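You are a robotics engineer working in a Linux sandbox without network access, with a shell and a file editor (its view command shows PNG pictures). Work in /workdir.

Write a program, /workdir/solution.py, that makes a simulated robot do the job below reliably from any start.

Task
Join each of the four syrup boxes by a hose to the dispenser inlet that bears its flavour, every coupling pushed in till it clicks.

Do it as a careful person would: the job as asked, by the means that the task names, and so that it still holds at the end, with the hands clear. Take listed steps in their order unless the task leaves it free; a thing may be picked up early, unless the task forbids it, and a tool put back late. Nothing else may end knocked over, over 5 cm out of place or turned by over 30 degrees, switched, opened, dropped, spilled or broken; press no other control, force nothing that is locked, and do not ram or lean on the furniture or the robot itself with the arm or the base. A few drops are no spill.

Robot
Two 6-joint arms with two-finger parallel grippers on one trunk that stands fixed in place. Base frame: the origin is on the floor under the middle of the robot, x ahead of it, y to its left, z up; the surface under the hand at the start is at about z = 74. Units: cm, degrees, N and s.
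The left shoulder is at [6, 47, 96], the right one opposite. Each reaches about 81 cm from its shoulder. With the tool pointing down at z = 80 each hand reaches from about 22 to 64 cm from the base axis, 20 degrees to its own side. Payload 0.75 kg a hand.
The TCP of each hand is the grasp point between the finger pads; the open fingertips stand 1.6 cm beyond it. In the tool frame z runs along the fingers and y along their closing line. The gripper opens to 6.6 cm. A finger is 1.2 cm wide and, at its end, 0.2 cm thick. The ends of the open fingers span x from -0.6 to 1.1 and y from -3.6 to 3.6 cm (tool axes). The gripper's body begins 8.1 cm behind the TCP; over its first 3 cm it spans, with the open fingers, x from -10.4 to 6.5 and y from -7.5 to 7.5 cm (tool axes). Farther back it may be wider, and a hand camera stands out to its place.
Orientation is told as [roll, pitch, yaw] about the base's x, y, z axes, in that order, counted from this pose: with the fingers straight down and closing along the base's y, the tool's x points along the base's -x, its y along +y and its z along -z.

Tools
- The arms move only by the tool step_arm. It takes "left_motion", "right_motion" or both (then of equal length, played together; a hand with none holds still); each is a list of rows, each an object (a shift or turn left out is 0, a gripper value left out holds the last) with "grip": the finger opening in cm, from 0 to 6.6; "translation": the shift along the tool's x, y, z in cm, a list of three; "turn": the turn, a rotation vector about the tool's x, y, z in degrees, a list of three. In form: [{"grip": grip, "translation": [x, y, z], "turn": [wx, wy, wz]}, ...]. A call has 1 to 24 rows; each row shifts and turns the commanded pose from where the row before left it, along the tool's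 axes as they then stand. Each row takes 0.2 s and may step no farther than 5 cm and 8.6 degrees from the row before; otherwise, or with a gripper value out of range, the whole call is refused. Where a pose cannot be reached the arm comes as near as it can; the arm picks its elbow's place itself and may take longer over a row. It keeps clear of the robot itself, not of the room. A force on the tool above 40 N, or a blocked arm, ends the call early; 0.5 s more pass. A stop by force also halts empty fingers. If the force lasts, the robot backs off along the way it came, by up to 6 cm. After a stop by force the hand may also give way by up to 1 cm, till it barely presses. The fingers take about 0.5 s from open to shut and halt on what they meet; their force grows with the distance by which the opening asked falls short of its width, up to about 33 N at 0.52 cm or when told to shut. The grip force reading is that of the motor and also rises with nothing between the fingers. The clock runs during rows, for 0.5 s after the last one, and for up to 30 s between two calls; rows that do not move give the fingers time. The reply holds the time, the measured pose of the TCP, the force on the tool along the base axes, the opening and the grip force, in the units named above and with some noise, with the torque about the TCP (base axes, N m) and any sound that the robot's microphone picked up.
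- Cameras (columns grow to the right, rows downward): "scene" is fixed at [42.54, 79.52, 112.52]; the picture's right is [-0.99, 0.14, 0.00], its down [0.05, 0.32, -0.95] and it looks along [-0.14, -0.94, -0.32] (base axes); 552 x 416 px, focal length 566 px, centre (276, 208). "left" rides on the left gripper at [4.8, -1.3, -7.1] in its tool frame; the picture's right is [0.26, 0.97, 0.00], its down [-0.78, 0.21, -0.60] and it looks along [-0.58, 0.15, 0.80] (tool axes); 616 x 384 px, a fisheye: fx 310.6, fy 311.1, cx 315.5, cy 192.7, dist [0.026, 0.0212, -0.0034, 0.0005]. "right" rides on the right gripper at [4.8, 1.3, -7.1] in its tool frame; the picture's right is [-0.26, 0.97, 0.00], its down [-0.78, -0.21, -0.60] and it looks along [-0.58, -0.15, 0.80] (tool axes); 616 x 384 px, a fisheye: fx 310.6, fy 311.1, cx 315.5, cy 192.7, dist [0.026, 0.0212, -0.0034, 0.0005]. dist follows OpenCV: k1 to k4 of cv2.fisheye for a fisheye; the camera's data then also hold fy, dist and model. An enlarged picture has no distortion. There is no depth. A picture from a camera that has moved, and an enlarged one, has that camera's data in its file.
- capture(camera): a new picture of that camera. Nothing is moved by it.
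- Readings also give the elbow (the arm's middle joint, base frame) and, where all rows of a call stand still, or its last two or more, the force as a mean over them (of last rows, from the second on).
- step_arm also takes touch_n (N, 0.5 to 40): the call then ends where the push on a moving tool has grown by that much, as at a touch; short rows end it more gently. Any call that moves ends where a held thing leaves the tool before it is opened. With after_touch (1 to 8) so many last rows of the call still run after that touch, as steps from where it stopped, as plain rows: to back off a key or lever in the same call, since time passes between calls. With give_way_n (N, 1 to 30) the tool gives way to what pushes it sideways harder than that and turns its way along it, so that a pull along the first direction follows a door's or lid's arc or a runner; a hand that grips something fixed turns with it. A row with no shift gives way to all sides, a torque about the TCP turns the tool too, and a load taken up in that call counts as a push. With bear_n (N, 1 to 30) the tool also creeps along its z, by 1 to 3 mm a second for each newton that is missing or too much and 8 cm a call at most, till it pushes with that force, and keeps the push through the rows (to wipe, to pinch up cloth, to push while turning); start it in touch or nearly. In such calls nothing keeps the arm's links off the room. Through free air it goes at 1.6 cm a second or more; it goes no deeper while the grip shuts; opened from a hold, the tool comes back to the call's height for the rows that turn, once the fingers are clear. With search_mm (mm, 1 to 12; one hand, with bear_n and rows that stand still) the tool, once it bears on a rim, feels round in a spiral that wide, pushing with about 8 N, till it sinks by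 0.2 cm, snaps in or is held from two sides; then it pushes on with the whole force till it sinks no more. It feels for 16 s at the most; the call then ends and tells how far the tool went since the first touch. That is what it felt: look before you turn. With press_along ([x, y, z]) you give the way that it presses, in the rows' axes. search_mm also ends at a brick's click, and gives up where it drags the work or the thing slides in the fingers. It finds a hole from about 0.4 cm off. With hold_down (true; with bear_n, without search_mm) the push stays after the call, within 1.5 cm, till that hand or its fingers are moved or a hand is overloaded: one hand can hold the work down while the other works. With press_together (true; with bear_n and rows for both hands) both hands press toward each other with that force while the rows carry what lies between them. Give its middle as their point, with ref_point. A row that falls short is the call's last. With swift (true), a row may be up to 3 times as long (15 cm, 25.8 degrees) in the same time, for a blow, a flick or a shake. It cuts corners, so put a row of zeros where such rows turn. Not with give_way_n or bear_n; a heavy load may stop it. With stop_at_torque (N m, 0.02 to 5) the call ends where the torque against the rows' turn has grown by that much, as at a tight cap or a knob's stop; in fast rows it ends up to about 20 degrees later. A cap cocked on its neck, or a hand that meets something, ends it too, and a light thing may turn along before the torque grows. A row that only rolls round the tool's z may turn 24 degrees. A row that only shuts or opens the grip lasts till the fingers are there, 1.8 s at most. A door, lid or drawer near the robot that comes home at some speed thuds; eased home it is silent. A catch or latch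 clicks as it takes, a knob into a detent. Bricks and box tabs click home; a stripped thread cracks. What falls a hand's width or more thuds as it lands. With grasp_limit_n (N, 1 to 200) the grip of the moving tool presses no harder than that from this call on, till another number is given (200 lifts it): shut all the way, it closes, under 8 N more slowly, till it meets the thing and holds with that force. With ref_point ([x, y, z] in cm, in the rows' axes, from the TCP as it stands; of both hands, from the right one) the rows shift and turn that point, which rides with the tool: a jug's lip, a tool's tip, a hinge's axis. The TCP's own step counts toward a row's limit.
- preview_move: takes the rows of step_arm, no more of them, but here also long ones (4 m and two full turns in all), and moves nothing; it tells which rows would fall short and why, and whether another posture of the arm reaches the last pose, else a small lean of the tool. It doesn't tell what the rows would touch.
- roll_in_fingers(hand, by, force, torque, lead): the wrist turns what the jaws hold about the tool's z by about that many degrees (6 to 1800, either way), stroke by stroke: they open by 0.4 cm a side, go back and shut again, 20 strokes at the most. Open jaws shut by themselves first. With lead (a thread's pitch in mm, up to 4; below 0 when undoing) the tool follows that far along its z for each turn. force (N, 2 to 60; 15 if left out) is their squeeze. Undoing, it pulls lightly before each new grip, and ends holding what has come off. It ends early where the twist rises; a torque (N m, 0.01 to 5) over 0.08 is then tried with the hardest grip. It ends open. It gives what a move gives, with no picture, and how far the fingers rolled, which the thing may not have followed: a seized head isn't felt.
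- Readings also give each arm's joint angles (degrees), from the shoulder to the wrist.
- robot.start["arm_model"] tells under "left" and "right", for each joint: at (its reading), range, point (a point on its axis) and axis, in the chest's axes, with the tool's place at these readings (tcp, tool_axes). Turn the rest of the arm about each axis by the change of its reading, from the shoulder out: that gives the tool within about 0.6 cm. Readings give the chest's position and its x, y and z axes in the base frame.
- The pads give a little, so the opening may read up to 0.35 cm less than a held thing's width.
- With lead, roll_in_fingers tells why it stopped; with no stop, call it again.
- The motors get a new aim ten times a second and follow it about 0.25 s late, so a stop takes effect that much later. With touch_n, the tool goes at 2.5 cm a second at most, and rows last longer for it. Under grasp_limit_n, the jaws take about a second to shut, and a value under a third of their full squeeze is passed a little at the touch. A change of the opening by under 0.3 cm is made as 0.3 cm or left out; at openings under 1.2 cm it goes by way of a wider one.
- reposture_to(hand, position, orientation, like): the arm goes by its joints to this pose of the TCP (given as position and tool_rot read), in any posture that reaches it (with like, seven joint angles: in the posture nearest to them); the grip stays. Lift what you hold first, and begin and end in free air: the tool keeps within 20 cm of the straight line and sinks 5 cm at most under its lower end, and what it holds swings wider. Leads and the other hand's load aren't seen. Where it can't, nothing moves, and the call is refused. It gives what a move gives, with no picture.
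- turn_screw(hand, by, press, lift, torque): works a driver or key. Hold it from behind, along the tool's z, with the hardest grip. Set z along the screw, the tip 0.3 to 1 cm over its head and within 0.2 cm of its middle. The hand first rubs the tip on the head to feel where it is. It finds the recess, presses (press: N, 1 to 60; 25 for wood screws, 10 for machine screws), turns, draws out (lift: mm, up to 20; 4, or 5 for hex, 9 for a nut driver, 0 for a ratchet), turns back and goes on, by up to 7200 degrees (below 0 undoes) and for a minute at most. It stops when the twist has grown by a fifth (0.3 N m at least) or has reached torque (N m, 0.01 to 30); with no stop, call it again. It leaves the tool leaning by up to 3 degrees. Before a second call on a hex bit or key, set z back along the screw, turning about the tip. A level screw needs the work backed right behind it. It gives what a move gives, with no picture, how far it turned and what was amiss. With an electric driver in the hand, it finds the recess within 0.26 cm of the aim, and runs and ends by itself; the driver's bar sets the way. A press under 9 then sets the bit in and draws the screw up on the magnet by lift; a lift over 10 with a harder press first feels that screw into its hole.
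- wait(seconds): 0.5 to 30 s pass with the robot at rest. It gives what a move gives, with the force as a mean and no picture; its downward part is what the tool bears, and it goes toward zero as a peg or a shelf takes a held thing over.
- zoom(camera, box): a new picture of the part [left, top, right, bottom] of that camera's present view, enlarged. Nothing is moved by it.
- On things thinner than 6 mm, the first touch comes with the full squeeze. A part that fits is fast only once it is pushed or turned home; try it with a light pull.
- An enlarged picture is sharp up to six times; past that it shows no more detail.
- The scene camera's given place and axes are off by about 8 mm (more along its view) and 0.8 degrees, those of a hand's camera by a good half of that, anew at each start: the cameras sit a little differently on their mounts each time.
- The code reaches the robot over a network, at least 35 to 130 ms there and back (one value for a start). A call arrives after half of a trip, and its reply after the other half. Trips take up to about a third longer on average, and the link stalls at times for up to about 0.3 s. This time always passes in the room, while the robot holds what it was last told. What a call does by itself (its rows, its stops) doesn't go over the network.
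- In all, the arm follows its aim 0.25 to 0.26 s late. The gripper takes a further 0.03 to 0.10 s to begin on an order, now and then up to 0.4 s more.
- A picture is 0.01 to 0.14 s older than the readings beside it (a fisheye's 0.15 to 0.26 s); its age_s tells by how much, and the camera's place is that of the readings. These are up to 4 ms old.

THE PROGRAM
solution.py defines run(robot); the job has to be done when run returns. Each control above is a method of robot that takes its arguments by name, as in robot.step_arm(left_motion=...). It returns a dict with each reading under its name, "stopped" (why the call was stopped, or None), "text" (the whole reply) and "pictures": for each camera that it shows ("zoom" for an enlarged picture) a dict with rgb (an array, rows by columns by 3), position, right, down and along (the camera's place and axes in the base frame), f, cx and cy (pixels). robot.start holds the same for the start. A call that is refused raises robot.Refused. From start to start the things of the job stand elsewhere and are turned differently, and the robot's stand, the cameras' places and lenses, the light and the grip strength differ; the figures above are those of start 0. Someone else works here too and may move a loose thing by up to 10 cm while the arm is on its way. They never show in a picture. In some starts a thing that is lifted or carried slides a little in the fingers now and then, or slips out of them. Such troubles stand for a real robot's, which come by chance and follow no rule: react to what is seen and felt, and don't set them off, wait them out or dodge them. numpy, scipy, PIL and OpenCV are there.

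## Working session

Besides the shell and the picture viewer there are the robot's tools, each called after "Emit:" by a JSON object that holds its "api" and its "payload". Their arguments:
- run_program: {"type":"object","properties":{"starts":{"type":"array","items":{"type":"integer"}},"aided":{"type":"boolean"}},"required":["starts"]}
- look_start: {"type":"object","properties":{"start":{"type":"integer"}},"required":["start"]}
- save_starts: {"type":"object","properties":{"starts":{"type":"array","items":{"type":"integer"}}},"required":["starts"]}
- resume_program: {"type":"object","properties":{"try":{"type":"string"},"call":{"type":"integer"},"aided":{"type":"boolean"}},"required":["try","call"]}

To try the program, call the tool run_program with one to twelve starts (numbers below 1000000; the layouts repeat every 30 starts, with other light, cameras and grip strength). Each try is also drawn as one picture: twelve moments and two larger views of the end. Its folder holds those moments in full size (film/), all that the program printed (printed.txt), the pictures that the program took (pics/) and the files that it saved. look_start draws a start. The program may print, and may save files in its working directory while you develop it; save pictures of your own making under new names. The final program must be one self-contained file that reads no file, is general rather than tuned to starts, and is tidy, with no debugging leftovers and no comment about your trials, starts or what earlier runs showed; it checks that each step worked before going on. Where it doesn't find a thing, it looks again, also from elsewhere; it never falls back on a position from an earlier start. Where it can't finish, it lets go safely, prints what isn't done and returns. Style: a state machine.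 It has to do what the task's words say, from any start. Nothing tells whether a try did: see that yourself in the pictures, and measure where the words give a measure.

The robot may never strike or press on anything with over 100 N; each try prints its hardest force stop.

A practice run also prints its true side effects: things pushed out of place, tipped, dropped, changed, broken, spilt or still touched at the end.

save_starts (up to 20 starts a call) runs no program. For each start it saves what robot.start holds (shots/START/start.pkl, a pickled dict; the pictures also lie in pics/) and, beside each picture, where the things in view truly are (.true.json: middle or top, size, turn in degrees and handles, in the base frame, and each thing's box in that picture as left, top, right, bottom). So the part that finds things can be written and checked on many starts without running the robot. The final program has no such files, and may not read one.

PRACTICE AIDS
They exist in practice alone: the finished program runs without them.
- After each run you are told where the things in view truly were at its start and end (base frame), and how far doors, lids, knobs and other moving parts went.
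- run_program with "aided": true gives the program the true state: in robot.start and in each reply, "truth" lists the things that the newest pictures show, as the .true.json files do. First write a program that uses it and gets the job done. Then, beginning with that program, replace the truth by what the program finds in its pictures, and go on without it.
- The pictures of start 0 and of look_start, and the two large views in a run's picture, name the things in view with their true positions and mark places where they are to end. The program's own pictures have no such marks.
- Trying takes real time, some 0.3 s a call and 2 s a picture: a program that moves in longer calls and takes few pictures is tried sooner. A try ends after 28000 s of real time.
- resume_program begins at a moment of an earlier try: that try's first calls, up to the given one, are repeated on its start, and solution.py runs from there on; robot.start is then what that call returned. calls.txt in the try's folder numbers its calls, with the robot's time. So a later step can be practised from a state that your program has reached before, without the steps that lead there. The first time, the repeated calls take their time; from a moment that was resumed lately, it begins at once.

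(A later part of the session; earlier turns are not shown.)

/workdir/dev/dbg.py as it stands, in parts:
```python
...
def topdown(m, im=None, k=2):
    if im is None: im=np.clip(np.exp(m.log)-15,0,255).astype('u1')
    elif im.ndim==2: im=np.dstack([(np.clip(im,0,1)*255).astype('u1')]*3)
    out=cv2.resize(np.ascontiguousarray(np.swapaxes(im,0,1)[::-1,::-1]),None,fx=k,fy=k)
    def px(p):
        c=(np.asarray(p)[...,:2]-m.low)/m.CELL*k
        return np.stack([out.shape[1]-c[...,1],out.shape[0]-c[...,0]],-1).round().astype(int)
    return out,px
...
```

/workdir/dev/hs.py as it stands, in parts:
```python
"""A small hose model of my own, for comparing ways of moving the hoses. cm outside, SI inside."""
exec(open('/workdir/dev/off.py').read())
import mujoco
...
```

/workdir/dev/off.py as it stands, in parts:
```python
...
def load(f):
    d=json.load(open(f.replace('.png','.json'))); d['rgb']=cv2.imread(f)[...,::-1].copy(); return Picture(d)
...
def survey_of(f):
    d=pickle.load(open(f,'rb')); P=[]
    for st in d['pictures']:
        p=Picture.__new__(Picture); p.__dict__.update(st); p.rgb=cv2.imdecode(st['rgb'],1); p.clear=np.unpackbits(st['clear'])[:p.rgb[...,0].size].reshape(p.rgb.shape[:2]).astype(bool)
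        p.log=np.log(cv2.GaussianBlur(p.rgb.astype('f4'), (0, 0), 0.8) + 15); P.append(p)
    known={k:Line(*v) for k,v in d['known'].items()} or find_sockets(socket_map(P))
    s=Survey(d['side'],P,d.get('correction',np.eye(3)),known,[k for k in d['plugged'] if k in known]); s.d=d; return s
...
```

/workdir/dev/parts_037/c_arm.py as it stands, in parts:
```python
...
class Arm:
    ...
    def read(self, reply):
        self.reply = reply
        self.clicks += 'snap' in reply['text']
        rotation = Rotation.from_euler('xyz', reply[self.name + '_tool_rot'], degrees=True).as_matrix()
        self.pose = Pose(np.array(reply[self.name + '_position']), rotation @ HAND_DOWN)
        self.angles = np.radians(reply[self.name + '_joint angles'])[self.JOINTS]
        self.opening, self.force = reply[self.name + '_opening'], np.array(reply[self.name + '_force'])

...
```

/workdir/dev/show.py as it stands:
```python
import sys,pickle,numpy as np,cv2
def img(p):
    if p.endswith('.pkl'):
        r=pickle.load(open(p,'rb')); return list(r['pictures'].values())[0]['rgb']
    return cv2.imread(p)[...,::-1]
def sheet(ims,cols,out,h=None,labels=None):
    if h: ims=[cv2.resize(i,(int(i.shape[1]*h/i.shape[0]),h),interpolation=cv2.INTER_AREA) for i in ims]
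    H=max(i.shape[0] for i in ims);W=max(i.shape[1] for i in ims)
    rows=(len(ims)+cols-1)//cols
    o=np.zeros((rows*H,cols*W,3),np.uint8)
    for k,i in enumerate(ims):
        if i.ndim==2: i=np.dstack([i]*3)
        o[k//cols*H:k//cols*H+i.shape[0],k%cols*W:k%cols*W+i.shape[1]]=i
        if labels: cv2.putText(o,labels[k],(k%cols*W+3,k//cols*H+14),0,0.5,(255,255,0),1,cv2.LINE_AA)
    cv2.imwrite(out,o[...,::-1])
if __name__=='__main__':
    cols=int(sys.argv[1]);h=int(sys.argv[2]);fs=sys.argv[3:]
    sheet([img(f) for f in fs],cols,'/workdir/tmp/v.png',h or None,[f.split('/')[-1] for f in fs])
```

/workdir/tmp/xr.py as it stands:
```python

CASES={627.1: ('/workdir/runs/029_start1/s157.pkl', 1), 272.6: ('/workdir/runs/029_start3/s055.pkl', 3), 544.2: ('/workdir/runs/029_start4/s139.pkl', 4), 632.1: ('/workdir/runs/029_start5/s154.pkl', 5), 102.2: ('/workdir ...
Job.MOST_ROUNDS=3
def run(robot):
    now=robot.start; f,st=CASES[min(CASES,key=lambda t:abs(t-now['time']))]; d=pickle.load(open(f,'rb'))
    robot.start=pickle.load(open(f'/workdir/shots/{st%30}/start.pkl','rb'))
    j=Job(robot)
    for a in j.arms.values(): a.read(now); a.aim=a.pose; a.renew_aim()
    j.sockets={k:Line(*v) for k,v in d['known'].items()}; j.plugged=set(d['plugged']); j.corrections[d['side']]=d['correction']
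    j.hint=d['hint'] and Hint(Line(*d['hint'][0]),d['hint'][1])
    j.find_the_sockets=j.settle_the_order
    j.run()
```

View /workdir/tmp/v.png

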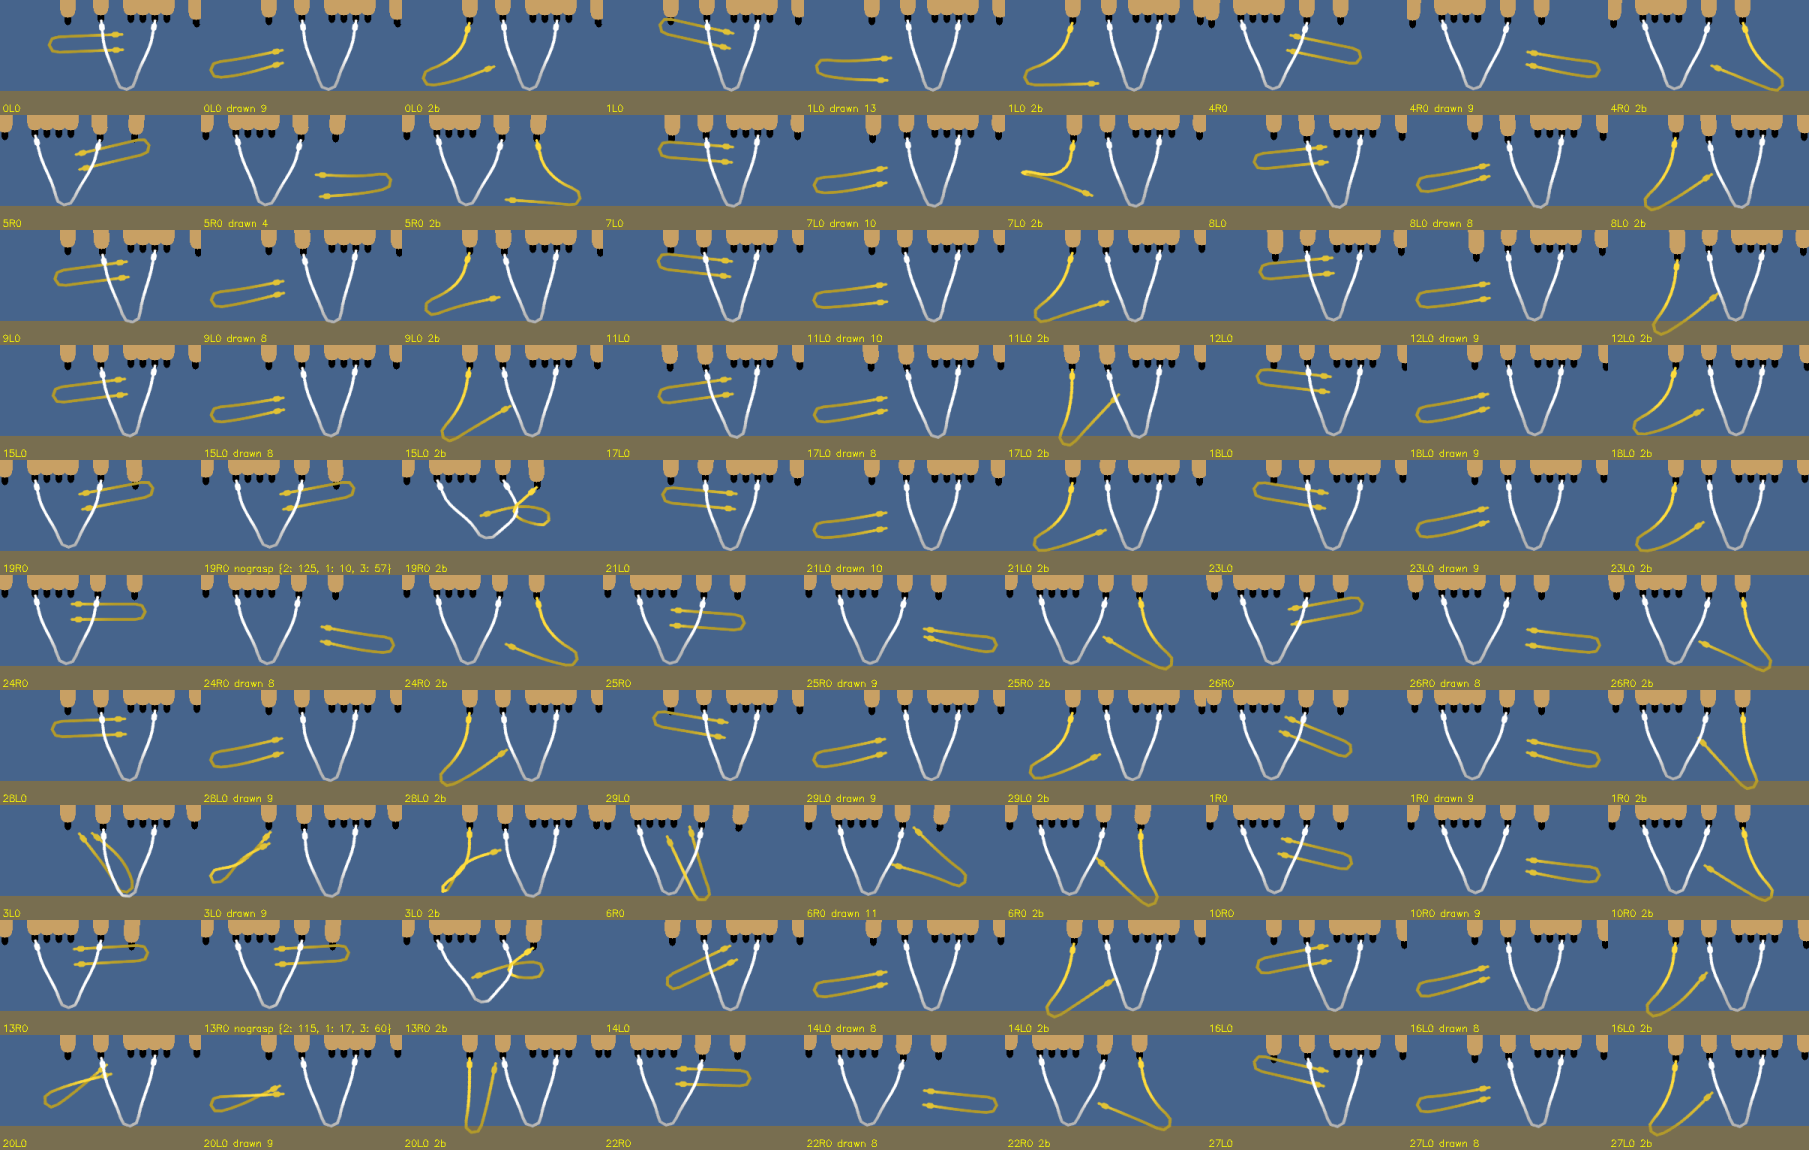

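```bash
cd /workdir; cat dev/parts/d_map.py; cat dev/dbg.py; cat dev/build.sh dev/off.py
```

```text
# ------------------------------------------------------------------ a map of the hoses

def join_views(pictures):
    """Turns pictures taken from one spot so that each agrees with the one before."""
    finder, matcher = cv2.SIFT_create(contrastThreshold=0.02), cv2.BFMatcher(crossCheck=True)
    features = [finder.detectAndCompute(picture.rgb, picture.clear.astype('u1')) for picture in pictures]
    for i in range(1, len(pictures)):
        (known_points, known), (new_points, new) = features[i - 1], features[i]
        if min(len(known_points), len(new_points)) < 10:
            continue
        pairs = np.array([(known_points[match.queryIdx].pt, new_points[match.trainIdx].pt)
                          for match in matcher.match(known, new)]) + 0.5
        wanted = unit(pictures[i - 1].point(pairs[:, 0], TABLE + 2) - pictures[i].eye)
        seen = pictures[i].ray(pairs[:, 1])
        correction, over_table = np.eye(3), wanted[:, 0] > -0.1
        for tolerance in np.radians([7, 3, 1.5, 0.7, 0.35]):
            agree = over_table & (np.linalg.norm(seen @ correction.T - wanted, axis=1) < tolerance)
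            if agree.sum() >= 6:
                correction = Rotation.align_vectors(wanted[agree], seen[agree])[0].as_matrix()
        pictures[i].axes = pictures[i].axes @ correction.T


def disc(diameter):
    return cv2.getStructuringElement(cv2.MORPH_ELLIPSE, (int(diameter) | 1,) * 2)


class Map:
    """A level plane as the pictures show it, between two corners; columns run along x and rows along y."""
    CELL = 0.2

    def __init__(self, pictures, low, high, height):
        self.low, self.height = np.array(low[:2]), height
        size = ((np.array(high[:2]) - self.low) / self.CELL).astype(int)
        self.points = self.point(np.indices(size).T + 0.5)
        total, weights = 0, 1e-9
        for picture in pictures:
            pixels = picture.project(self.points)
            weight = sample(cv2.distanceTransform(picture.clear.astype('u1'), cv2.DIST_L2, 3), pixels) ** 4
            total, weights = total + weight[..., None] * sample(picture.rgb, pixels), weights + weight
        self.clear = weights > 0.5
        nearest = ndimage.distance_transform_edt(~self.clear, return_distances=False, return_indices=True)
        self.log = np.log(total / weights[..., None] + 15).astype('f4')[tuple(nearest)]

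    def point(self, cells):
        return np.concatenate([self.low + self.CELL * cells, np.full(cells[..., :1].shape, self.height)], -1)

    def value(self, image, points):
        cells = (points[..., :2] - self.low) / self.CELL
        return sample(image, cells.reshape(-1, cells.shape[-2], 2)).reshape(points.shape[:-1] + image.shape[2:])


def front_direction(area, flavour, socket):
    """The axis of a socket, from the level edges of the coloured label above it."""
    likeness = cv2.GaussianBlur(colour_likeness(area, flavour), (0, 0), 1.5)
    dy, dx = np.gradient(likeness)
    near = (np.abs(area.points - socket - [8, 0, 0]) < [5.5, 12, 1]).all(2)
    slants = np.degrees(np.arctan(dy[near] / (dx[near] + 1e-9)))
    votes, edges = np.histogram(slants, 71, (-35.5, 35.5), weights=np.hypot(dx, dy)[near] ** 2)
    return heading(np.radians(edges[ndimage.gaussian_filter1d(votes, 2).argmax()] + 0.5))


def front_spots(area):
    """The coloured spots on a map at the sockets' height that have no other, such as a label's, in front of them."""
    spots = [(flavour, area.point(spot)) for flavour in FLAVOURS for spot in colour_spots(area, flavour, 1 / area.CELL, 0.11)]
    return [(flavour, point) for flavour, point in spots
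            if not any(point[0] - other[0] > max(2, 0.6 * abs(point[1] - other[1])) for _, other in spots)]


def find_sockets(area):
    """The spouts of the boxes and the inlets that the map shows, by flavour and kind."""
    spots, sockets = front_spots(area), {}
    for flavour, point in spots:
        in_row = any(name != flavour and 3.5 < np.linalg.norm(other - point) < 7 for name, other in spots)
        sockets.setdefault((flavour, 'inlet' if in_row else 'box'), point)
    row = sorted((point for (_, kind), point in sockets.items() if kind == 'inlet'), key=lambda point: point[1])
    if len(row) < 3:
        raise Setback('the inlets are not in sight')
    for (flavour, kind), point in sockets.items():
        axis = front_direction(area, flavour, point) if kind == 'box' else unit(np.cross(row[-1] - row[0], UP))
        sockets[flavour, kind] = Line(point - SOCKET.middle * axis, axis)
    return sockets


def track_sockets(area, known):
    """The known sockets where the map shows them, and the keys of those it does show; the others shift with the rest."""
    spots = front_spots(area)
    shifts = {key: [point - line.at(SOCKET.middle) for flavour, point in spots if flavour == key[0]] for key, line in known.items()}
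    small = [shift for options in shifts.values() for shift in options if np.linalg.norm(shift) < 7]
    if len(small) < 2:
        raise Setback('the sockets are not in sight')
    common = np.median(small, 0)
    sockets, seen = {}, set()
    for key, line in known.items():
        # A box may have been moved aside; a spot that lies farther back is its label.
        near = [shift for shift in shifts[key] if np.linalg.norm(shift - common) < (12 if key[1] == 'box' else 2.5)
                and (shift - common)[0] < 3]
        sockets[key] = line.shifted(min(near, key=lambda shift: shift[0] + 0.3 * np.linalg.norm(shift - common), default=common))
        seen.update([key] if near else [])
    return sockets, seen


class Hose(NamedTuple):
    """A way that a hose may run, in steps of 1 cm, to the coupling at its end."""
    path: np.ndarray
    end: Line
    cost: float


class HoseMap(Map):
    """Where the white hoses and their couplings lie."""
    ANGLES = np.radians(np.arange(0, 360, 7.5))

    def __init__(self, pictures, low, high):
        super().__init__(pictures, low, high, TABLE + 0.7)
        self.eye = pictures[-1].eye
        grey = cv2.GaussianBlur(self.log.min(2), (0, 0), 0.5)
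        ground = cv2.morphologyEx(cv2.medianBlur(grey, 5), cv2.MORPH_CLOSE, disc(0.6 / self.CELL))
        lighter = grey - cv2.morphologyEx(ground, cv2.MORPH_OPEN, disc(4.4 / self.CELL))
        contrast = np.maximum(cv2.GaussianBlur(cv2.dilate(lighter, disc(2.6 / self.CELL)), (0, 0), 3), 0.45)
        self.white = np.clip(2 * lighter / contrast - 0.5, 0, 1) * self.clear
        xx, xy, yy = (-6 * ndimage.gaussian_filter(grey, 1.3, order=order) / contrast for order in ((0, 2), (1, 1), (2, 0)))
        self.ridges = np.dstack([(xx + yy) / 2, (yy - xx) / 2, -xy])
        self.beige = cv2.medianBlur(255 * (self.log[..., 0] - self.log[..., 2] > 0.2).astype('u1'), 25) > 0
        self.room = self.CELL * ndimage.distance_transform_edt(self.white < 0.6).astype('f4')
        self.coupling_scores = np.array([self.coupling_score(angle) for angle in self.ANGLES])

    def image_of(self, point):
        """Where a raised point shows on the map."""
        return self.eye + (point - self.eye) * (self.eye[2] - self.height) / (self.eye[2] - point[2])

    def coupling_score(self, angle):
        """For each cell, how much it looks like the middle of a coupling whose hose leaves at this angle."""
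        offsets = (np.indices((55, 55)).T - 27) * self.CELL
        along, aside = offsets @ heading(angle)[:2], np.abs(offsets @ heading(angle + np.pi / 2)[:2])
        kernel = 0
        for first, last, inner, outer, weight in COUPLING_ZONES:
            zone = np.clip(np.min([along - first, last - along, aside - inner, outer - aside], 0) / self.CELL + 0.5, 0, 1)
            kernel = kernel + weight * zone / zone.sum()
        return cv2.filter2D(self.white, -1, kernel.astype('f4')) - 0.3 - 0.4 * self.beige

    def score(self, coupling):
        """How much the map looks like this coupling."""
        sector = round(np.arctan2(*coupling.axis[1::-1]) / self.ANGLES[1]) % len(self.ANGLES)
        return self.value(self.coupling_scores[sector], coupling.at(COUPLING.middle)[None, None]).item()

    def whiteness(self, stretch):
        """How much the map looks like a straight stretch of hose there."""
        cells = stretch.at(COUPLING.middle) + grid(np.linspace(-2, 2, 9), [-0.3, 0, 0.3], [0]) @ axes_along(stretch.axis)
        return self.value(self.white, cells[None]).mean()

    def crowding(self, middles, axes):
        """How near to other hoses couplings would lie at these places."""
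        bodies = middles[:, None] + np.arange(-3, 4)[:, None] * axes[:, None]
        return (2.5 - np.minimum(self.value(self.room, bodies), 2.5)).mean(1) ** 2

    def couplings(self, least):
        """The couplings with at least this score, the clearest first."""
        best = self.coupling_scores.max(0)
        peaks = [tuple(peak) for peak in np.argwhere((best > least) & (best == cv2.dilate(best, disc(2.6 / self.CELL))))]
        return [lying(self.points[peak], heading(self.ANGLES[self.coupling_scores[(..., *peak)].argmax()]))
                for peak in sorted(peaks, key=lambda peak: -best[peak])]

    def follow(self, coupling, edge):
        """The likely ways of the hose that leaves this coupling, by a beam search; one may hang over the table's edge."""
        rear = coupling.at(COUPLING_LENGTH)
        seen = self.image_of(rear)
        length = HOSE_LENGTH + 0.7 * (rear - seen) @ coupling.axis
        aside, bend = grid(np.arange(-1.2, 1.3, 0.2), np.radians([-15, 0, 15])).T
        points = seen + aside[:, None] * axes_along(coupling.axis)[1]
        angles, costs = np.arctan2(*coupling.axis[1::-1]) + bend, aside ** 2
        bends, steps, arrivals, hanging = np.radians([-30, -23, -17, -12, -7, -3, 0, 3, 7, 12, 17, 23, 30]), [], [], []
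        while len(steps) < length + 7:
            angles = angles[:, None] + bends
            ways = np.dstack([np.cos(angles), np.sin(angles), 0 * angles])
            points = points[:, None] + ways
            mean, cosine, sine = np.moveaxis(self.value(self.ridges, points), -1, 0)
            ridge = np.clip(0.5 * mean + 1.5 * (cosine * np.cos(2 * angles) + sine * np.sin(2 * angles)), 0, 1)
            white = (self.value(self.white, points) + self.value(self.white, points - ways / 2)) / 2
            costs = (costs[:, None] + 1.5 * (1 - white) + (1 - ridge) + 6 * bends ** 2).ravel()
            points, ways, angles = points.reshape(-1, 3), ways.reshape(-1, 3), angles.ravel()
            sectors = np.round(angles / self.ANGLES[1]).astype(int)
            order = np.argsort(costs)
            states = np.round(points[order, :2] / 0.3) @ [1e6, 1e3] + sectors[order] % len(self.ANGLES)
            kept = order[np.sort(np.unique(states, return_index=True)[1])[:3000]]
            points, ways, angles, costs = points[kept], ways[kept], angles[kept], costs[kept]
            steps.append((points, kept // len(bends)))
            for i in np.flatnonzero((points[:, 0] < edge - 1.5) & (ways[:, 0] < -0.5) & (len(steps) < length))[:1]:
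                end = lying(points[i] - (length + 3 - len(steps)) * X, X)
                hanging.append((costs[i] - 0.2 * len(steps) + HANGING, len(steps), i, end))
            if len(steps) > length - 7:
                middles = points + (COUPLING_LENGTH - COUPLING.middle) * ways
                columns, rows = np.clip((middles[:, :2] - self.low) / self.CELL, 0, np.array(self.white.shape[::-1]) - 1).astype(int).T
                scores = self.coupling_scores[(sectors[kept] + len(self.ANGLES) // 2) % len(self.ANGLES), rows, columns]
                totals = costs - 0.2 * len(steps) + UNLIKENESS * (1 - scores) + 0.15 * (len(steps) - length) ** 2
                arrivals += [(totals[i], len(steps), i, lying(middles[i], -ways[i])) for i in np.flatnonzero(scores > 0.35)]
        hoses = []
        for total, count, index, end in sorted(arrivals + sorted(hanging)[:1], key=lambda arrival: arrival[0]):
            if len(hoses) < 6 and not any(same_coupling(end, other) for other in [coupling] + [hose.end for hose in hoses]):
                path = []
                for points, parents in steps[count - 1::-1]:
                    path.append(points[index])
                    index = parents[index]
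                hoses.append(Hose(np.array(path[::-1]), end, total))
        return hoses

    def offset_from(self, earlier, point):
        """How far the surroundings of a point of an earlier map lie off on this one, and how alike they look."""
        reach = 5.6
        around = (np.indices(np.array(self.white.shape[::-1]) + 2 * round(reach / self.CELL)).T + 0.5) - reach / self.CELL
        now, fits = cv2.GaussianBlur(self.white, (0, 0), 2), []
        for angle in np.radians([-8, -4, 0, 4, 8]):
            points = point + (self.point(around) - point) @ turn(angle * UP)
            before = cv2.GaussianBlur(earlier.value(earlier.white, points), (0, 0), 2)
            likeness = np.nan_to_num(cv2.matchTemplate(before, now, cv2.TM_CCOEFF_NORMED, mask=self.clear.astype('f4')))
            offsets = reach - self.CELL * np.indices(likeness.shape[::-1]).T
            likeness -= 0.003 * (offsets ** 2).sum(2)
            fits.append((likeness.max(), *offsets.reshape(-1, 2)[likeness.argmax()]))
        likeness, *offset = max(fits)
        return np.array([*offset, 0]), likeness


def lying(middle, axis):
    return Line(np.r_[middle[:2], TABLE + 0.9] - COUPLING.middle * axis, axis)


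def untraced(coupling):
    """The first stretch of a coupling's hose, taken to be straight."""
    return Hose(coupling.at(COUPLING_LENGTH + np.arange(6, 0, -1)[:, None]), coupling, UNTRACED)


def same_coupling(a, b):
    offset = (a.at(COUPLING.middle) - b.at(COUPLING.middle)) @ axes_along(a.axis).T
    return abs(offset[0]) < 3 and abs(offset[1]) < 1.2 and a.axis @ b.axis > 0.7


HOSE_LENGTH = 54
# What it costs to take for a coupling something wholly unlike one, to do without seeing one, and without a traced way.
UNLIKENESS, HANGING, UNTRACED = 14, 17, 22
# Around a coupling's middle: from, to (toward the hose), inner, outer (to either side), weight of whiteness there.
COUPLING_ZONES = [(-1.3, 1.3, -1, 0.4, 0.3), (-1.3, 1.3, 0.4, 0.8, 0.7), (-1.3, 1.3, 1.25, 1.7, -0.4),
                  (-2.9, -2.1, -1, 1.0, -0.5), (-4.4, -3.4, -1, 0.7, -0.2), (1.9, 3.2, 0.6, 1.0, -0.6), (3, 5, -1, 0.3, 0.3)]

# ---- development helpers
import pickle
np.set_printoptions(precision=2, suppress=True, linewidth=220)
def fmt(a):
    if isinstance(a, Line): return f'L({a.origin} {a.axis})'
    if isinstance(a, (float, np.floating)): return f'{a:.2f}'
    return str(a)
def note(*a):
    with open('log.txt', 'a') as f: print(*[fmt(x) for x in a], f'#{_count[0]}', file=f)
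_count = [0]
def save_img(name, rgb):
    _count[0] += 1
    cv2.imwrite(f'd{_count[0]:03d}_{name}.jpg', rgb[..., ::-1], [1, 88])
def draw_fit(picture, shape, line, text=''):
    im = (255 * (picture.rgb / 255.) ** 0.7).astype('u1').copy()
    im[~picture.clear, 2] = 120
    for u in picture.project(shape.outline(line, picture.eye)[0]):
        if np.isfinite(u).all() and np.abs(u).max() < 5000: cv2.circle(im, (int(u[0]), int(u[1])), 1, (255, 0, 0), -1)
    cv2.putText(im, text, (5, 40), 0, 0.8, (255, 255, 0), 2)
    return im
_locate, _refine, _inside = locate, refine, [0]
def locate(picture, shape, *a, **k):
    _inside[0] = 1; r = _locate(picture, shape, *a, **k); _inside[0] = 0
    if r[1] < 0.65 and shape in (SOCKET, COUPLING):
        st = {**{k: v for k, v in picture.__dict__.items() if k not in ('log', 'rgb', 'clear')}, 'rgb': cv2.imencode('.png', picture.rgb)[1], 'clear': np.packbits(picture.clear)}
        pickle.dump((st, shape is SOCKET, tuple(a[0])), open(f'l{_count[0] + 1:03d}.pkl', 'wb'))
    save_img('loc_' + ('S' if shape is SOCKET else 'C'), draw_fit(picture, shape, r[0], f'{r[1]:.2f}')); return r
def refine(picture, shape, *a, **k):
    r = _refine(picture, shape, *a, **k)
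    if not _inside[0]: save_img('ref_' + ('S' if shape is SOCKET else 'C'), draw_fit(picture, shape, r[0], f'{r[1]:.2f}'))
    return r
def truth_marks(things, C=None, S=None):
    C = [] if C is None else C; S = {} if S is None else S
    for t in things:
        if t['name'] == 'syrup hose': hose = t
        if 'coupling' in t['name']:
            c = np.array(t['centre']); k = np.array(hose['corners']); d = np.linalg.norm(k - c, axis=1); a = unit(k[d.argmin()] - c)
            if d.min() < 3.2 and not any(np.linalg.norm(o.at(2.85) - c) < 1 for o in C): C.append(Line(c - 2.85 * a, a))
        if 'box' in t['name']:
            a = heading(np.radians(t['yaw'] + 90)); S[t['name'].split()[0], 'box'] = Line(np.array([*t['centre'][:2], 78.2]) - 11.6 * a, a)
        if 'disp' in t['name']:
            for n, dy in zip(('mint', 'lemon', 'grape', 'peach'), (7.5, 2.5, -2.5, -7.5)): S[n, 'inlet'] = Line(np.array([t['centre'][0] - 11.6, t['centre'][1] + dy, 78.2]), X)
    return C, S

def topdown(m, im=None, k=2):
    if im is None: im=np.clip(np.exp(m.log)-15,0,255).astype('u1')
    elif im.ndim==2: im=np.dstack([(np.clip(im,0,1)*255).astype('u1')]*3)
    out=cv2.resize(np.ascontiguousarray(np.swapaxes(im,0,1)[::-1,::-1]),None,fx=k,fy=k)
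    def px(p):
        c=(np.asarray(p)[...,:2]-m.low)/m.CELL*k
        return np.stack([out.shape[1]-c[...,1],out.shape[0]-c[...,0]],-1).round().astype(int)
    return out,px
_kept = {}
def draw_survey(s, ends=(), coupling=None, text=''):
    im, px = topdown(s.map, k=1.5)
    for k, l in s.sockets.items(): cv2.line(im, px(s.map.image_of(l.origin)), px(s.map.image_of(l.at(2))), (0, 0, 0), 1)
    for c in s.loose: cv2.circle(im, px(c.at(3.1)), 1 + int(2.5 * s.certainty(c)), (0, 160, 0), -1)
    cv2.line(im, px([s.edge, -99]), px([s.edge, 99]), (255, 128, 0), 1)
    for hose, col in zip(ends[:2], ((255, 0, 0), (0, 0, 255))):
        if len(hose.path) > 1: cv2.polylines(im, [px(hose.path)], False, col, 1)
    for path, end, cost in ends[:3]:
        cv2.putText(im, f'{cost:.0f}', px(end.at(-1.5)), 0, .5, (255, 255, 0), 1)
    if coupling is not None: cv2.circle(im, px(coupling.at(3.1)), 13, (255, 0, 255), 1)
    cv2.putText(im, text, (5, im.shape[0] - 8), 0, .55, (255, 255, 0), 2)
    return im
_truths = []
_picture = Arm.picture
def _pic(self):
    r = self.robot.capture(camera=self.name); _truths.append(r.get('truth')); del _truths[:-5]
    return self.develop(r['pictures'][self.name])
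Arm.picture = _pic
def true_hoses(truths):
    H = {}
    for t in truths:
        if isinstance(t, dict): t = t.get('things') or sum([v for v in t.values() if isinstance(v, list)], [])
        hose = None
        for x in t or []:
            if x['name'] == 'syrup hose':
                c = np.array(x['centre']); hose = next((k for k in H if np.linalg.norm(c - k) < 0.6), tuple(c)); H.setdefault(hose, [])
            if 'coupling' in x['name'] and hose is not None and not any(np.linalg.norm(np.array(x['centre']) - o) < 0.6 for o in H[hose]): H[hose].append(np.array(x['centre']))
    return list(H.values())
def judge(j):
    H = _kept.get('truth')
    if not H or j.grasp.on_hose: return ''
    p = j.coupling.at(2.85); d, h, c = min(((np.linalg.norm((c - p)[:2]) + 3 * (c[2] > 77.5), i, k) for i, h in enumerate(H) for k, c in enumerate(h)))
    other = [o for k, o in enumerate(H[h]) if k != c]; low = [o for h in H for o in h if o[2] < 73]
    good = (other and np.linalg.norm(other[0] - j.survey.plugged[j.anchor].at(2.85)) < 5) if j.anchor else not (other and other[0][2] > 77.9)
    return f'true {d:.1f} ' + ('' if good and d < 4.5 else 'WRONG ') + ('LOW' if low else '')
def keep(what, *a):
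    if what == 'survey':
        pictures, j, side = a; _count[0] += 1; _kept.pop('ends', None); _kept['truth'] = true_hoses(_truths)
        state = [{**{k: v for k, v in p.__dict__.items() if k not in ('log', 'rgb', 'clear')}, 'rgb': cv2.imencode('.png', p.rgb)[1], 'clear': np.packbits(p.clear)} for p in pictures]
        pickle.dump(dict(pictures=state, known={k: tuple(v) for k, v in j.sockets.items()}, plugged=set(j.plugged), side=side, truth=_kept['truth'], correction=j.corrections[side],
                         target=j.target, hint=j.hint and (tuple(j.hint.place), j.hint.weight)), open(f's{_count[0]:03d}.pkl', 'wb'))
        note('  survey', f's{_count[0]:03d}')
    if what == 'ends': _kept['ends'] = a[1]
    if what == 'plan':
        j, arm = a; note('  judge', judge(j))
        im = draw_survey(j.survey, _kept.get('ends', ()), j.coupling, f'{_count[0] + 1} {j.target[0]} {j.target[1]} {arm.name} {j.after_pick.__name__}')
        if j.grasp.on_hose:
            px = topdown(j.survey.map, k=1.5)[1]; t = j.tug; g = t.stretch.at(3.1); cv2.arrowedLine(im, px(g), px(g + t.shift), (0, 255, 255), 2); cv2.line(im, px(t.outcome.at(1)), px(t.outcome.at(5.7)), (0, 255, 0), 2)
        save_img('map', im)
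    if what == 'above':
        area, c, off = a; im, px = topdown(area, k=3); cv2.line(im, px(c.shifted(off).origin), px(c.shifted(off).at(5.7)), (255, 0, 0), 1); save_img('above', im)
    if what == 'final':
        j = a[0]; print('rounds', j.rounds, 'setbacks', j.attempt, 'plugged', len(j.plugged)); pairs = set()
        for side in (1, -1):
            try:
                j.survey_side(side); save_img('map', draw_survey(j.survey, text='final'))
                for h in _kept['truth']:
                    keys = [min(j.sockets, key=lambda k: np.linalg.norm(j.sockets[k].at(-1.4) - c)) if abs(c[2] - 78.2) < 0.25 else ('loose', '') for c in h]
                    if len(keys) == 2: pairs.add(' '.join(sorted(k[0][:2] + k[1][:1] for k in keys)))
            except Setback as e: note('final', e)
        note('PAIRS', sorted(pairs)); j.use(j.arms[1])

Job.MOST_ROUNDS = 28
_recover = Job.recover
def _rec(self, *a):
    if self.attempt >= 8: self.rounds = 99
    return _recover(self, *a)
Job.recover = _rec
#!/bin/bash
# build.sh [extra files...] -> solution.py
cd /workdir; cat dev/parts/*.py "$@" > solution.py
import glob,json,os,sys,pickle,types,time
exec(''.join(open(f).read() for f in sorted(glob.glob('/workdir/dev/parts/*.py'))))
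_d=open('/workdir/dev/dbg.py').read()
exec(_d.split('_locate, _refine')[0]); exec('def truth_marks'+_d.split('def truth_marks')[1].split('_truths = []')[0])
note=lambda *a: print(*[fmt(x) for x in a])
def keep(what,*a):
    if what=='ends': _kept['ends']=a[1]
sys.path.insert(0,'/workdir/dev')
from show import sheet
def load(f):
    d=json.load(open(f.replace('.png','.json'))); d['rgb']=cv2.imread(f)[...,::-1].copy(); return Picture(d)
def views_of(f, h):
    out=[]
    for v in pickle.load(open(f,'rb'))[h]:
        p=Picture(v['data']); pose=Pose(*v['pose']); p.eye-=pose.axes@v['error']; p.leave_out(Fingers(v['opening']),pose); out.append(p)
    return out
def survey_of(f):
    d=pickle.load(open(f,'rb')); P=[]
    for st in d['pictures']:
        p=Picture.__new__(Picture); p.__dict__.update(st); p.rgb=cv2.imdecode(st['rgb'],1); p.clear=np.unpackbits(st['clear'])[:p.rgb[...,0].size].reshape(p.rgb.shape[:2]).astype(bool)
        p.log=np.log(cv2.GaussianBlur(p.rgb.astype('f4'), (0, 0), 0.8) + 15); P.append(p)
    known={k:Line(*v) for k,v in d['known'].items()} or find_sockets(socket_map(P))
    s=Survey(d['side'],P,d.get('correction',np.eye(3)),known,[k for k in d['plugged'] if k in known]); s.d=d; return s
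def arms_of(start):
    r=types.SimpleNamespace(start=pickle.load(open(f'/workdir/shots/{start%30}/start.pkl','rb')))
    return {1:Arm(r,'left'),-1:Arm(r,'right')}
def picture_of(st):
    p=Picture.__new__(Picture); p.__dict__.update(st); p.rgb=cv2.imdecode(st['rgb'],1); p.clear=np.unpackbits(st['clear'])[:p.rgb[...,0].size].reshape(p.rgb.shape[:2]).astype(bool)
    p.log=np.log(cv2.GaussianBlur(p.rgb.astype('f4'), (0, 0), 0.8) + 15); return p
```

```bash
cd /workdir; ls runs | tail -22 | tr '\n' ' '; cat dev/maps.py; cat > tmp/t62.py <<'EOF'
exec(open('/workdir/dev/off.py').read())
ims=[]
for f in sorted(glob.glob('/workdir/runs/037_start*/s*.pkl')):
    d=pickle.load(open(f,'rb'))
    n=sum(1 for k in d['plugged'] if (k[0] in('lemon','grape'))==(d['side']>0))
    if n==2 and (not ims or last!=os.path.dirname(f)):
        last=os.path.dirname(f); s=survey_of(f); im,px=topdown(s.map,s.map.white,k=1); cv2.putText(im,f[-18:],(5,260),0,.5,(255,255,0),1); ims.append(im)
sheet(ims,4,'/workdir/tmp/v.png',270)
EOF
python3 tmp/t62.py
```

```text
033_start10 034_start1 035_start1 036_start4 037_start10 037_start12 037_start14 037_start16 037_start20 037_start21 037_start22 037_start23 037_start27 037_start3 037_start4 037_start9 038_start12 038_start16 038_start20 038_start23 038_start3 038_start4 """maps.py RUN:i,j,k ... : sheet of the i-th maps (or #N: last picture of kind map at or before N; dN: that picture)"""
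import sys,glob,os
sys.path.insert(0,'/workdir/dev')
from show import sheet,img
fs=[]
for a in sys.argv[3:]:
    run,idx=a.split(':'); run=run.replace('s','_start'); M=sorted(glob.glob(f'/workdir/runs/{run}/d*_map.jpg'))
    for i in idx.split(','):
        if i[0]=='d': fs+=glob.glob(f'/workdir/runs/{run}/d{int(i[1:]):03d}_*')
        elif i[0]=='#': fs.append([m for m in M if int(os.path.basename(m)[1:4])<=int(i[1:])+1][-1])
        else: fs.append(M[int(i)])
if os.path.exists('/workdir/tmp/v.png'): os.remove('/workdir/tmp/v.png')
sheet([img(f) for f in fs],int(sys.argv[1]),'/workdir/tmp/v.png',int(sys.argv[2]),[f.split('_start')[1].split('_')[0] for f in fs])
```

View /workdir/tmp/v.png

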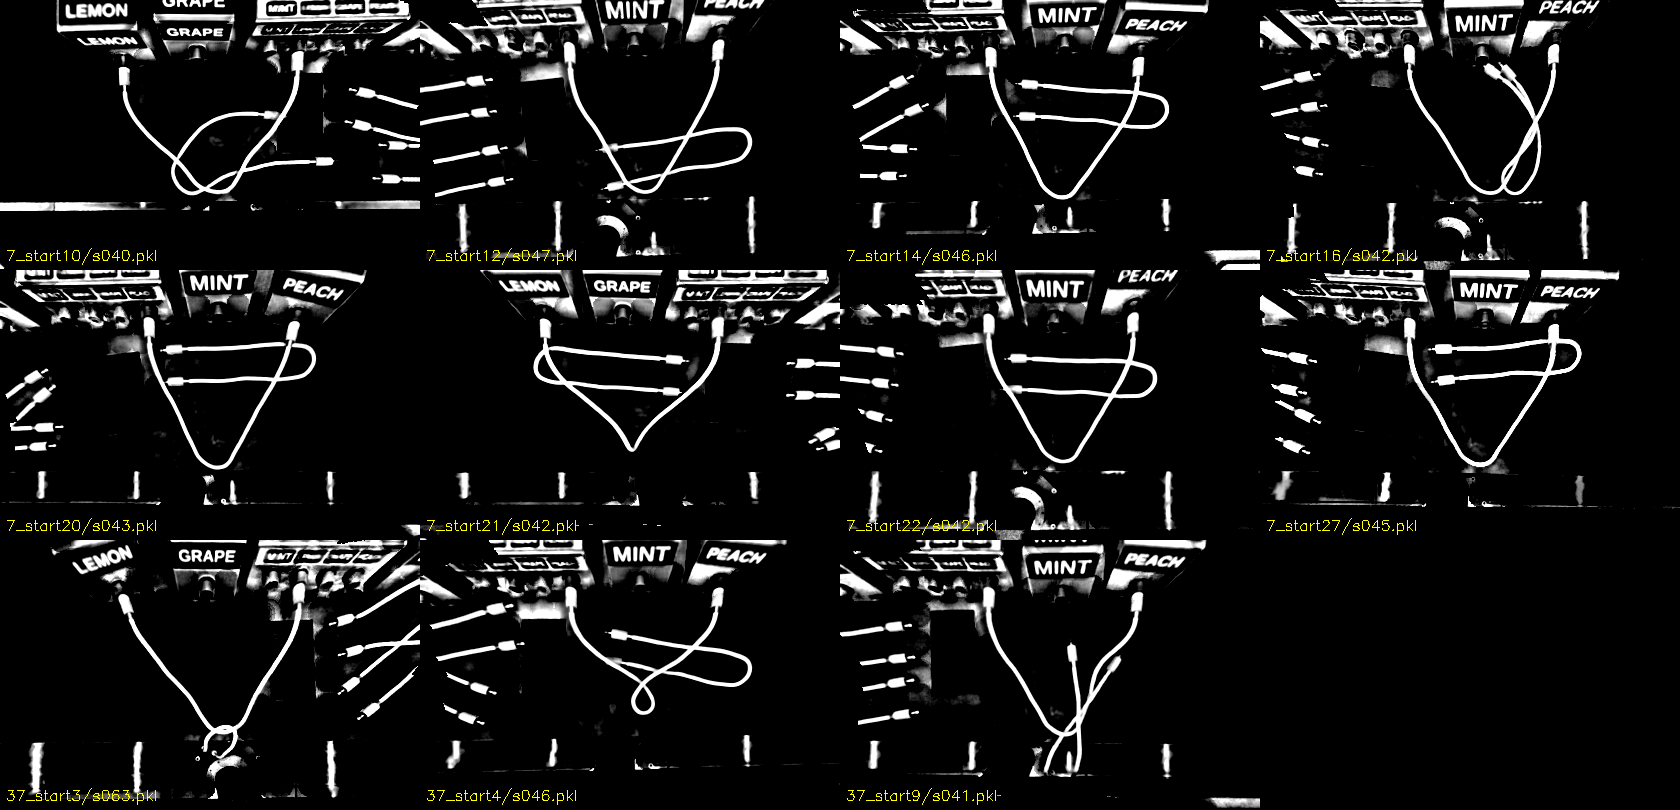

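```bash
cd /workdir; cat dev/ed.py; cat dev/mkres.py; cat dev/sum.py; cat dev/lg.sh
```

```text
def _p(f): return f if f.startswith('/') else '/workdir/dev/'+('parts/' if f[1]=='_' else '')+f
def sub(f, a, b, n=1):
    p=_p(f); s=open(p).read()
    assert a in s, (f,a[:60]); open(p,'w').write(s.replace(a,b,n))
def between(f,a,b,new):
    p=_p(f); s=open(p).read(); i=s.index(a); j=s.index(b,i) if b else len(s); open(p,'w').write(s[:i]+new+s[j:])
"""mkres.py ROUNDS 029s1:157 ... : builds a solution that resumes at those surveys; prints the resume arguments"""
import sys,re,glob,os
cases={}
for a in sys.argv[2:]:
    run,n=a.split(':'); run=run.replace('s','_start'); L=open(f'/workdir/runs/{run}/log.txt').read().split('\n')
    i=max(i for i,l in enumerate(L) if l.startswith('  survey s') and int(l.split()[1][1:])<=int(n)); f=L[i].split()[1]
    t=next(float(re.match(r'\[(\d+)\]',l).group(1)) for l in L[i::-1] if re.match(r'\[\d+\] look',l))
    C=[l.split() for l in open(f'/workdir/runs/{run}/calls.txt')]; c=min(C,key=lambda c:abs(float(c[1])-t))
    cases[float(c[1])]=(f'/workdir/runs/{run}/{f}.pkl',int(run.split('start')[1])); print(run,c[0],f)
open('/workdir/tmp/xr.py','w').write(f'''
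CASES={cases!r}
Job.MOST_ROUNDS={sys.argv[1]}
def run(robot):
    now=robot.start; f,st=CASES[min(CASES,key=lambda t:abs(t-now['time']))]; d=pickle.load(open(f,'rb'))
    robot.start=pickle.load(open(f'/workdir/shots/{{st%30}}/start.pkl','rb'))
    j=Job(robot)
    for a in j.arms.values(): a.read(now); a.aim=a.pose; a.renew_aim()
    j.sockets={{k:Line(*v) for k,v in d['known'].items()}}; j.plugged=set(d['plugged']); j.corrections[d['side']]=d['correction']
    j.hint=d['hint'] and Hint(Line(*d['hint'][0]),d['hint'][1])
    j.find_the_sockets=j.settle_the_order
    j.run()
''')
os.system('/workdir/dev/build.sh dev/dbg.py tmp/xr.py')
"""sum.py RUNPREFIX : one line a round"""
import sys,glob,re
for d in sorted(glob.glob(f'/workdir/runs/{sys.argv[1]}*')):
    print('==',d.split('/')[-1]); row=''; tgt=''; n=0; f=''
    for l in open(d+'/log.txt'):
        l=l.rstrip(); k=l.split('#')[-1]
        if l.startswith('  ends'):
            c=[float(x) for x in re.findall(r'(-?[\d.]+)@',l)]; tgt='m%.0f '%(c[1]-c[0]) if len(c)>1 else 'm- '
        if l.startswith('  target'): tgt=''.join(w[0] for w in re.findall(r"'(\w+)'",l)[:2])+' '+tgt
        if l.startswith('  plan'):
            g=re.search(r'place=([\d.]+), tilt=(\d+), roll=(-?\d+), opening=([\d.]+), backward=(\w)',l).groups()
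            row+=f" | {tgt}{l.split()[2][0].upper()}"+('' if 'carry' in l else ' TUG#'+k if 'draw_free' in l else ' shift')+(' ?' if 'doubtful' in l else '')+('' if g[0]=='3.3' and g[4]=='F' or g[0]=='3.1' else f' p{g[0]}'+'b'*(g[4]=='T')); tgt=''; n=0
        if l.startswith('  judge'): row+=' WRONG#'+k if 'WRONG' in l else ''; row+=' LOW' if 'LOW' in l else ''
        if l.startswith('PAIRS') or l.startswith('EMPTY'): row+=' || '+l
        if l.startswith('   str'): n+=1; f=l.split()[1]
        if l.startswith('PLUGGED'): row+=' OK'+('' if n<13 else f'({n},{f})')
        if l.startswith('SETBACK'): row+=' !!'+tgt+' '.join(w for w in l.split()[1:-1] if w not in('the','is','a','to','be'))[:44]+' #'+k; tgt=''
    print(row)
#!/bin/bash
# lg.sh RUN [from [to]] : condensed log
grep -E "${P:-ends|plan|SETB|opening [0-9]|pulled|lying|stretch|EMPTY|PLUGGED|STOP|rest}" runs/${1/s/_start}/log.txt | awk -F'#' -v a=${2:-0} -v b=${3:-9999} '$NF>=a && $NF<=b' | sed -E 's/Grasp\(place=/G(/; s/(tilt|roll|opening|backward|on_hose)=//g; s/, False, False//; s/ +/ /g; s/ 74.9 \]/]/' | cut -c1-${W:-130}
```

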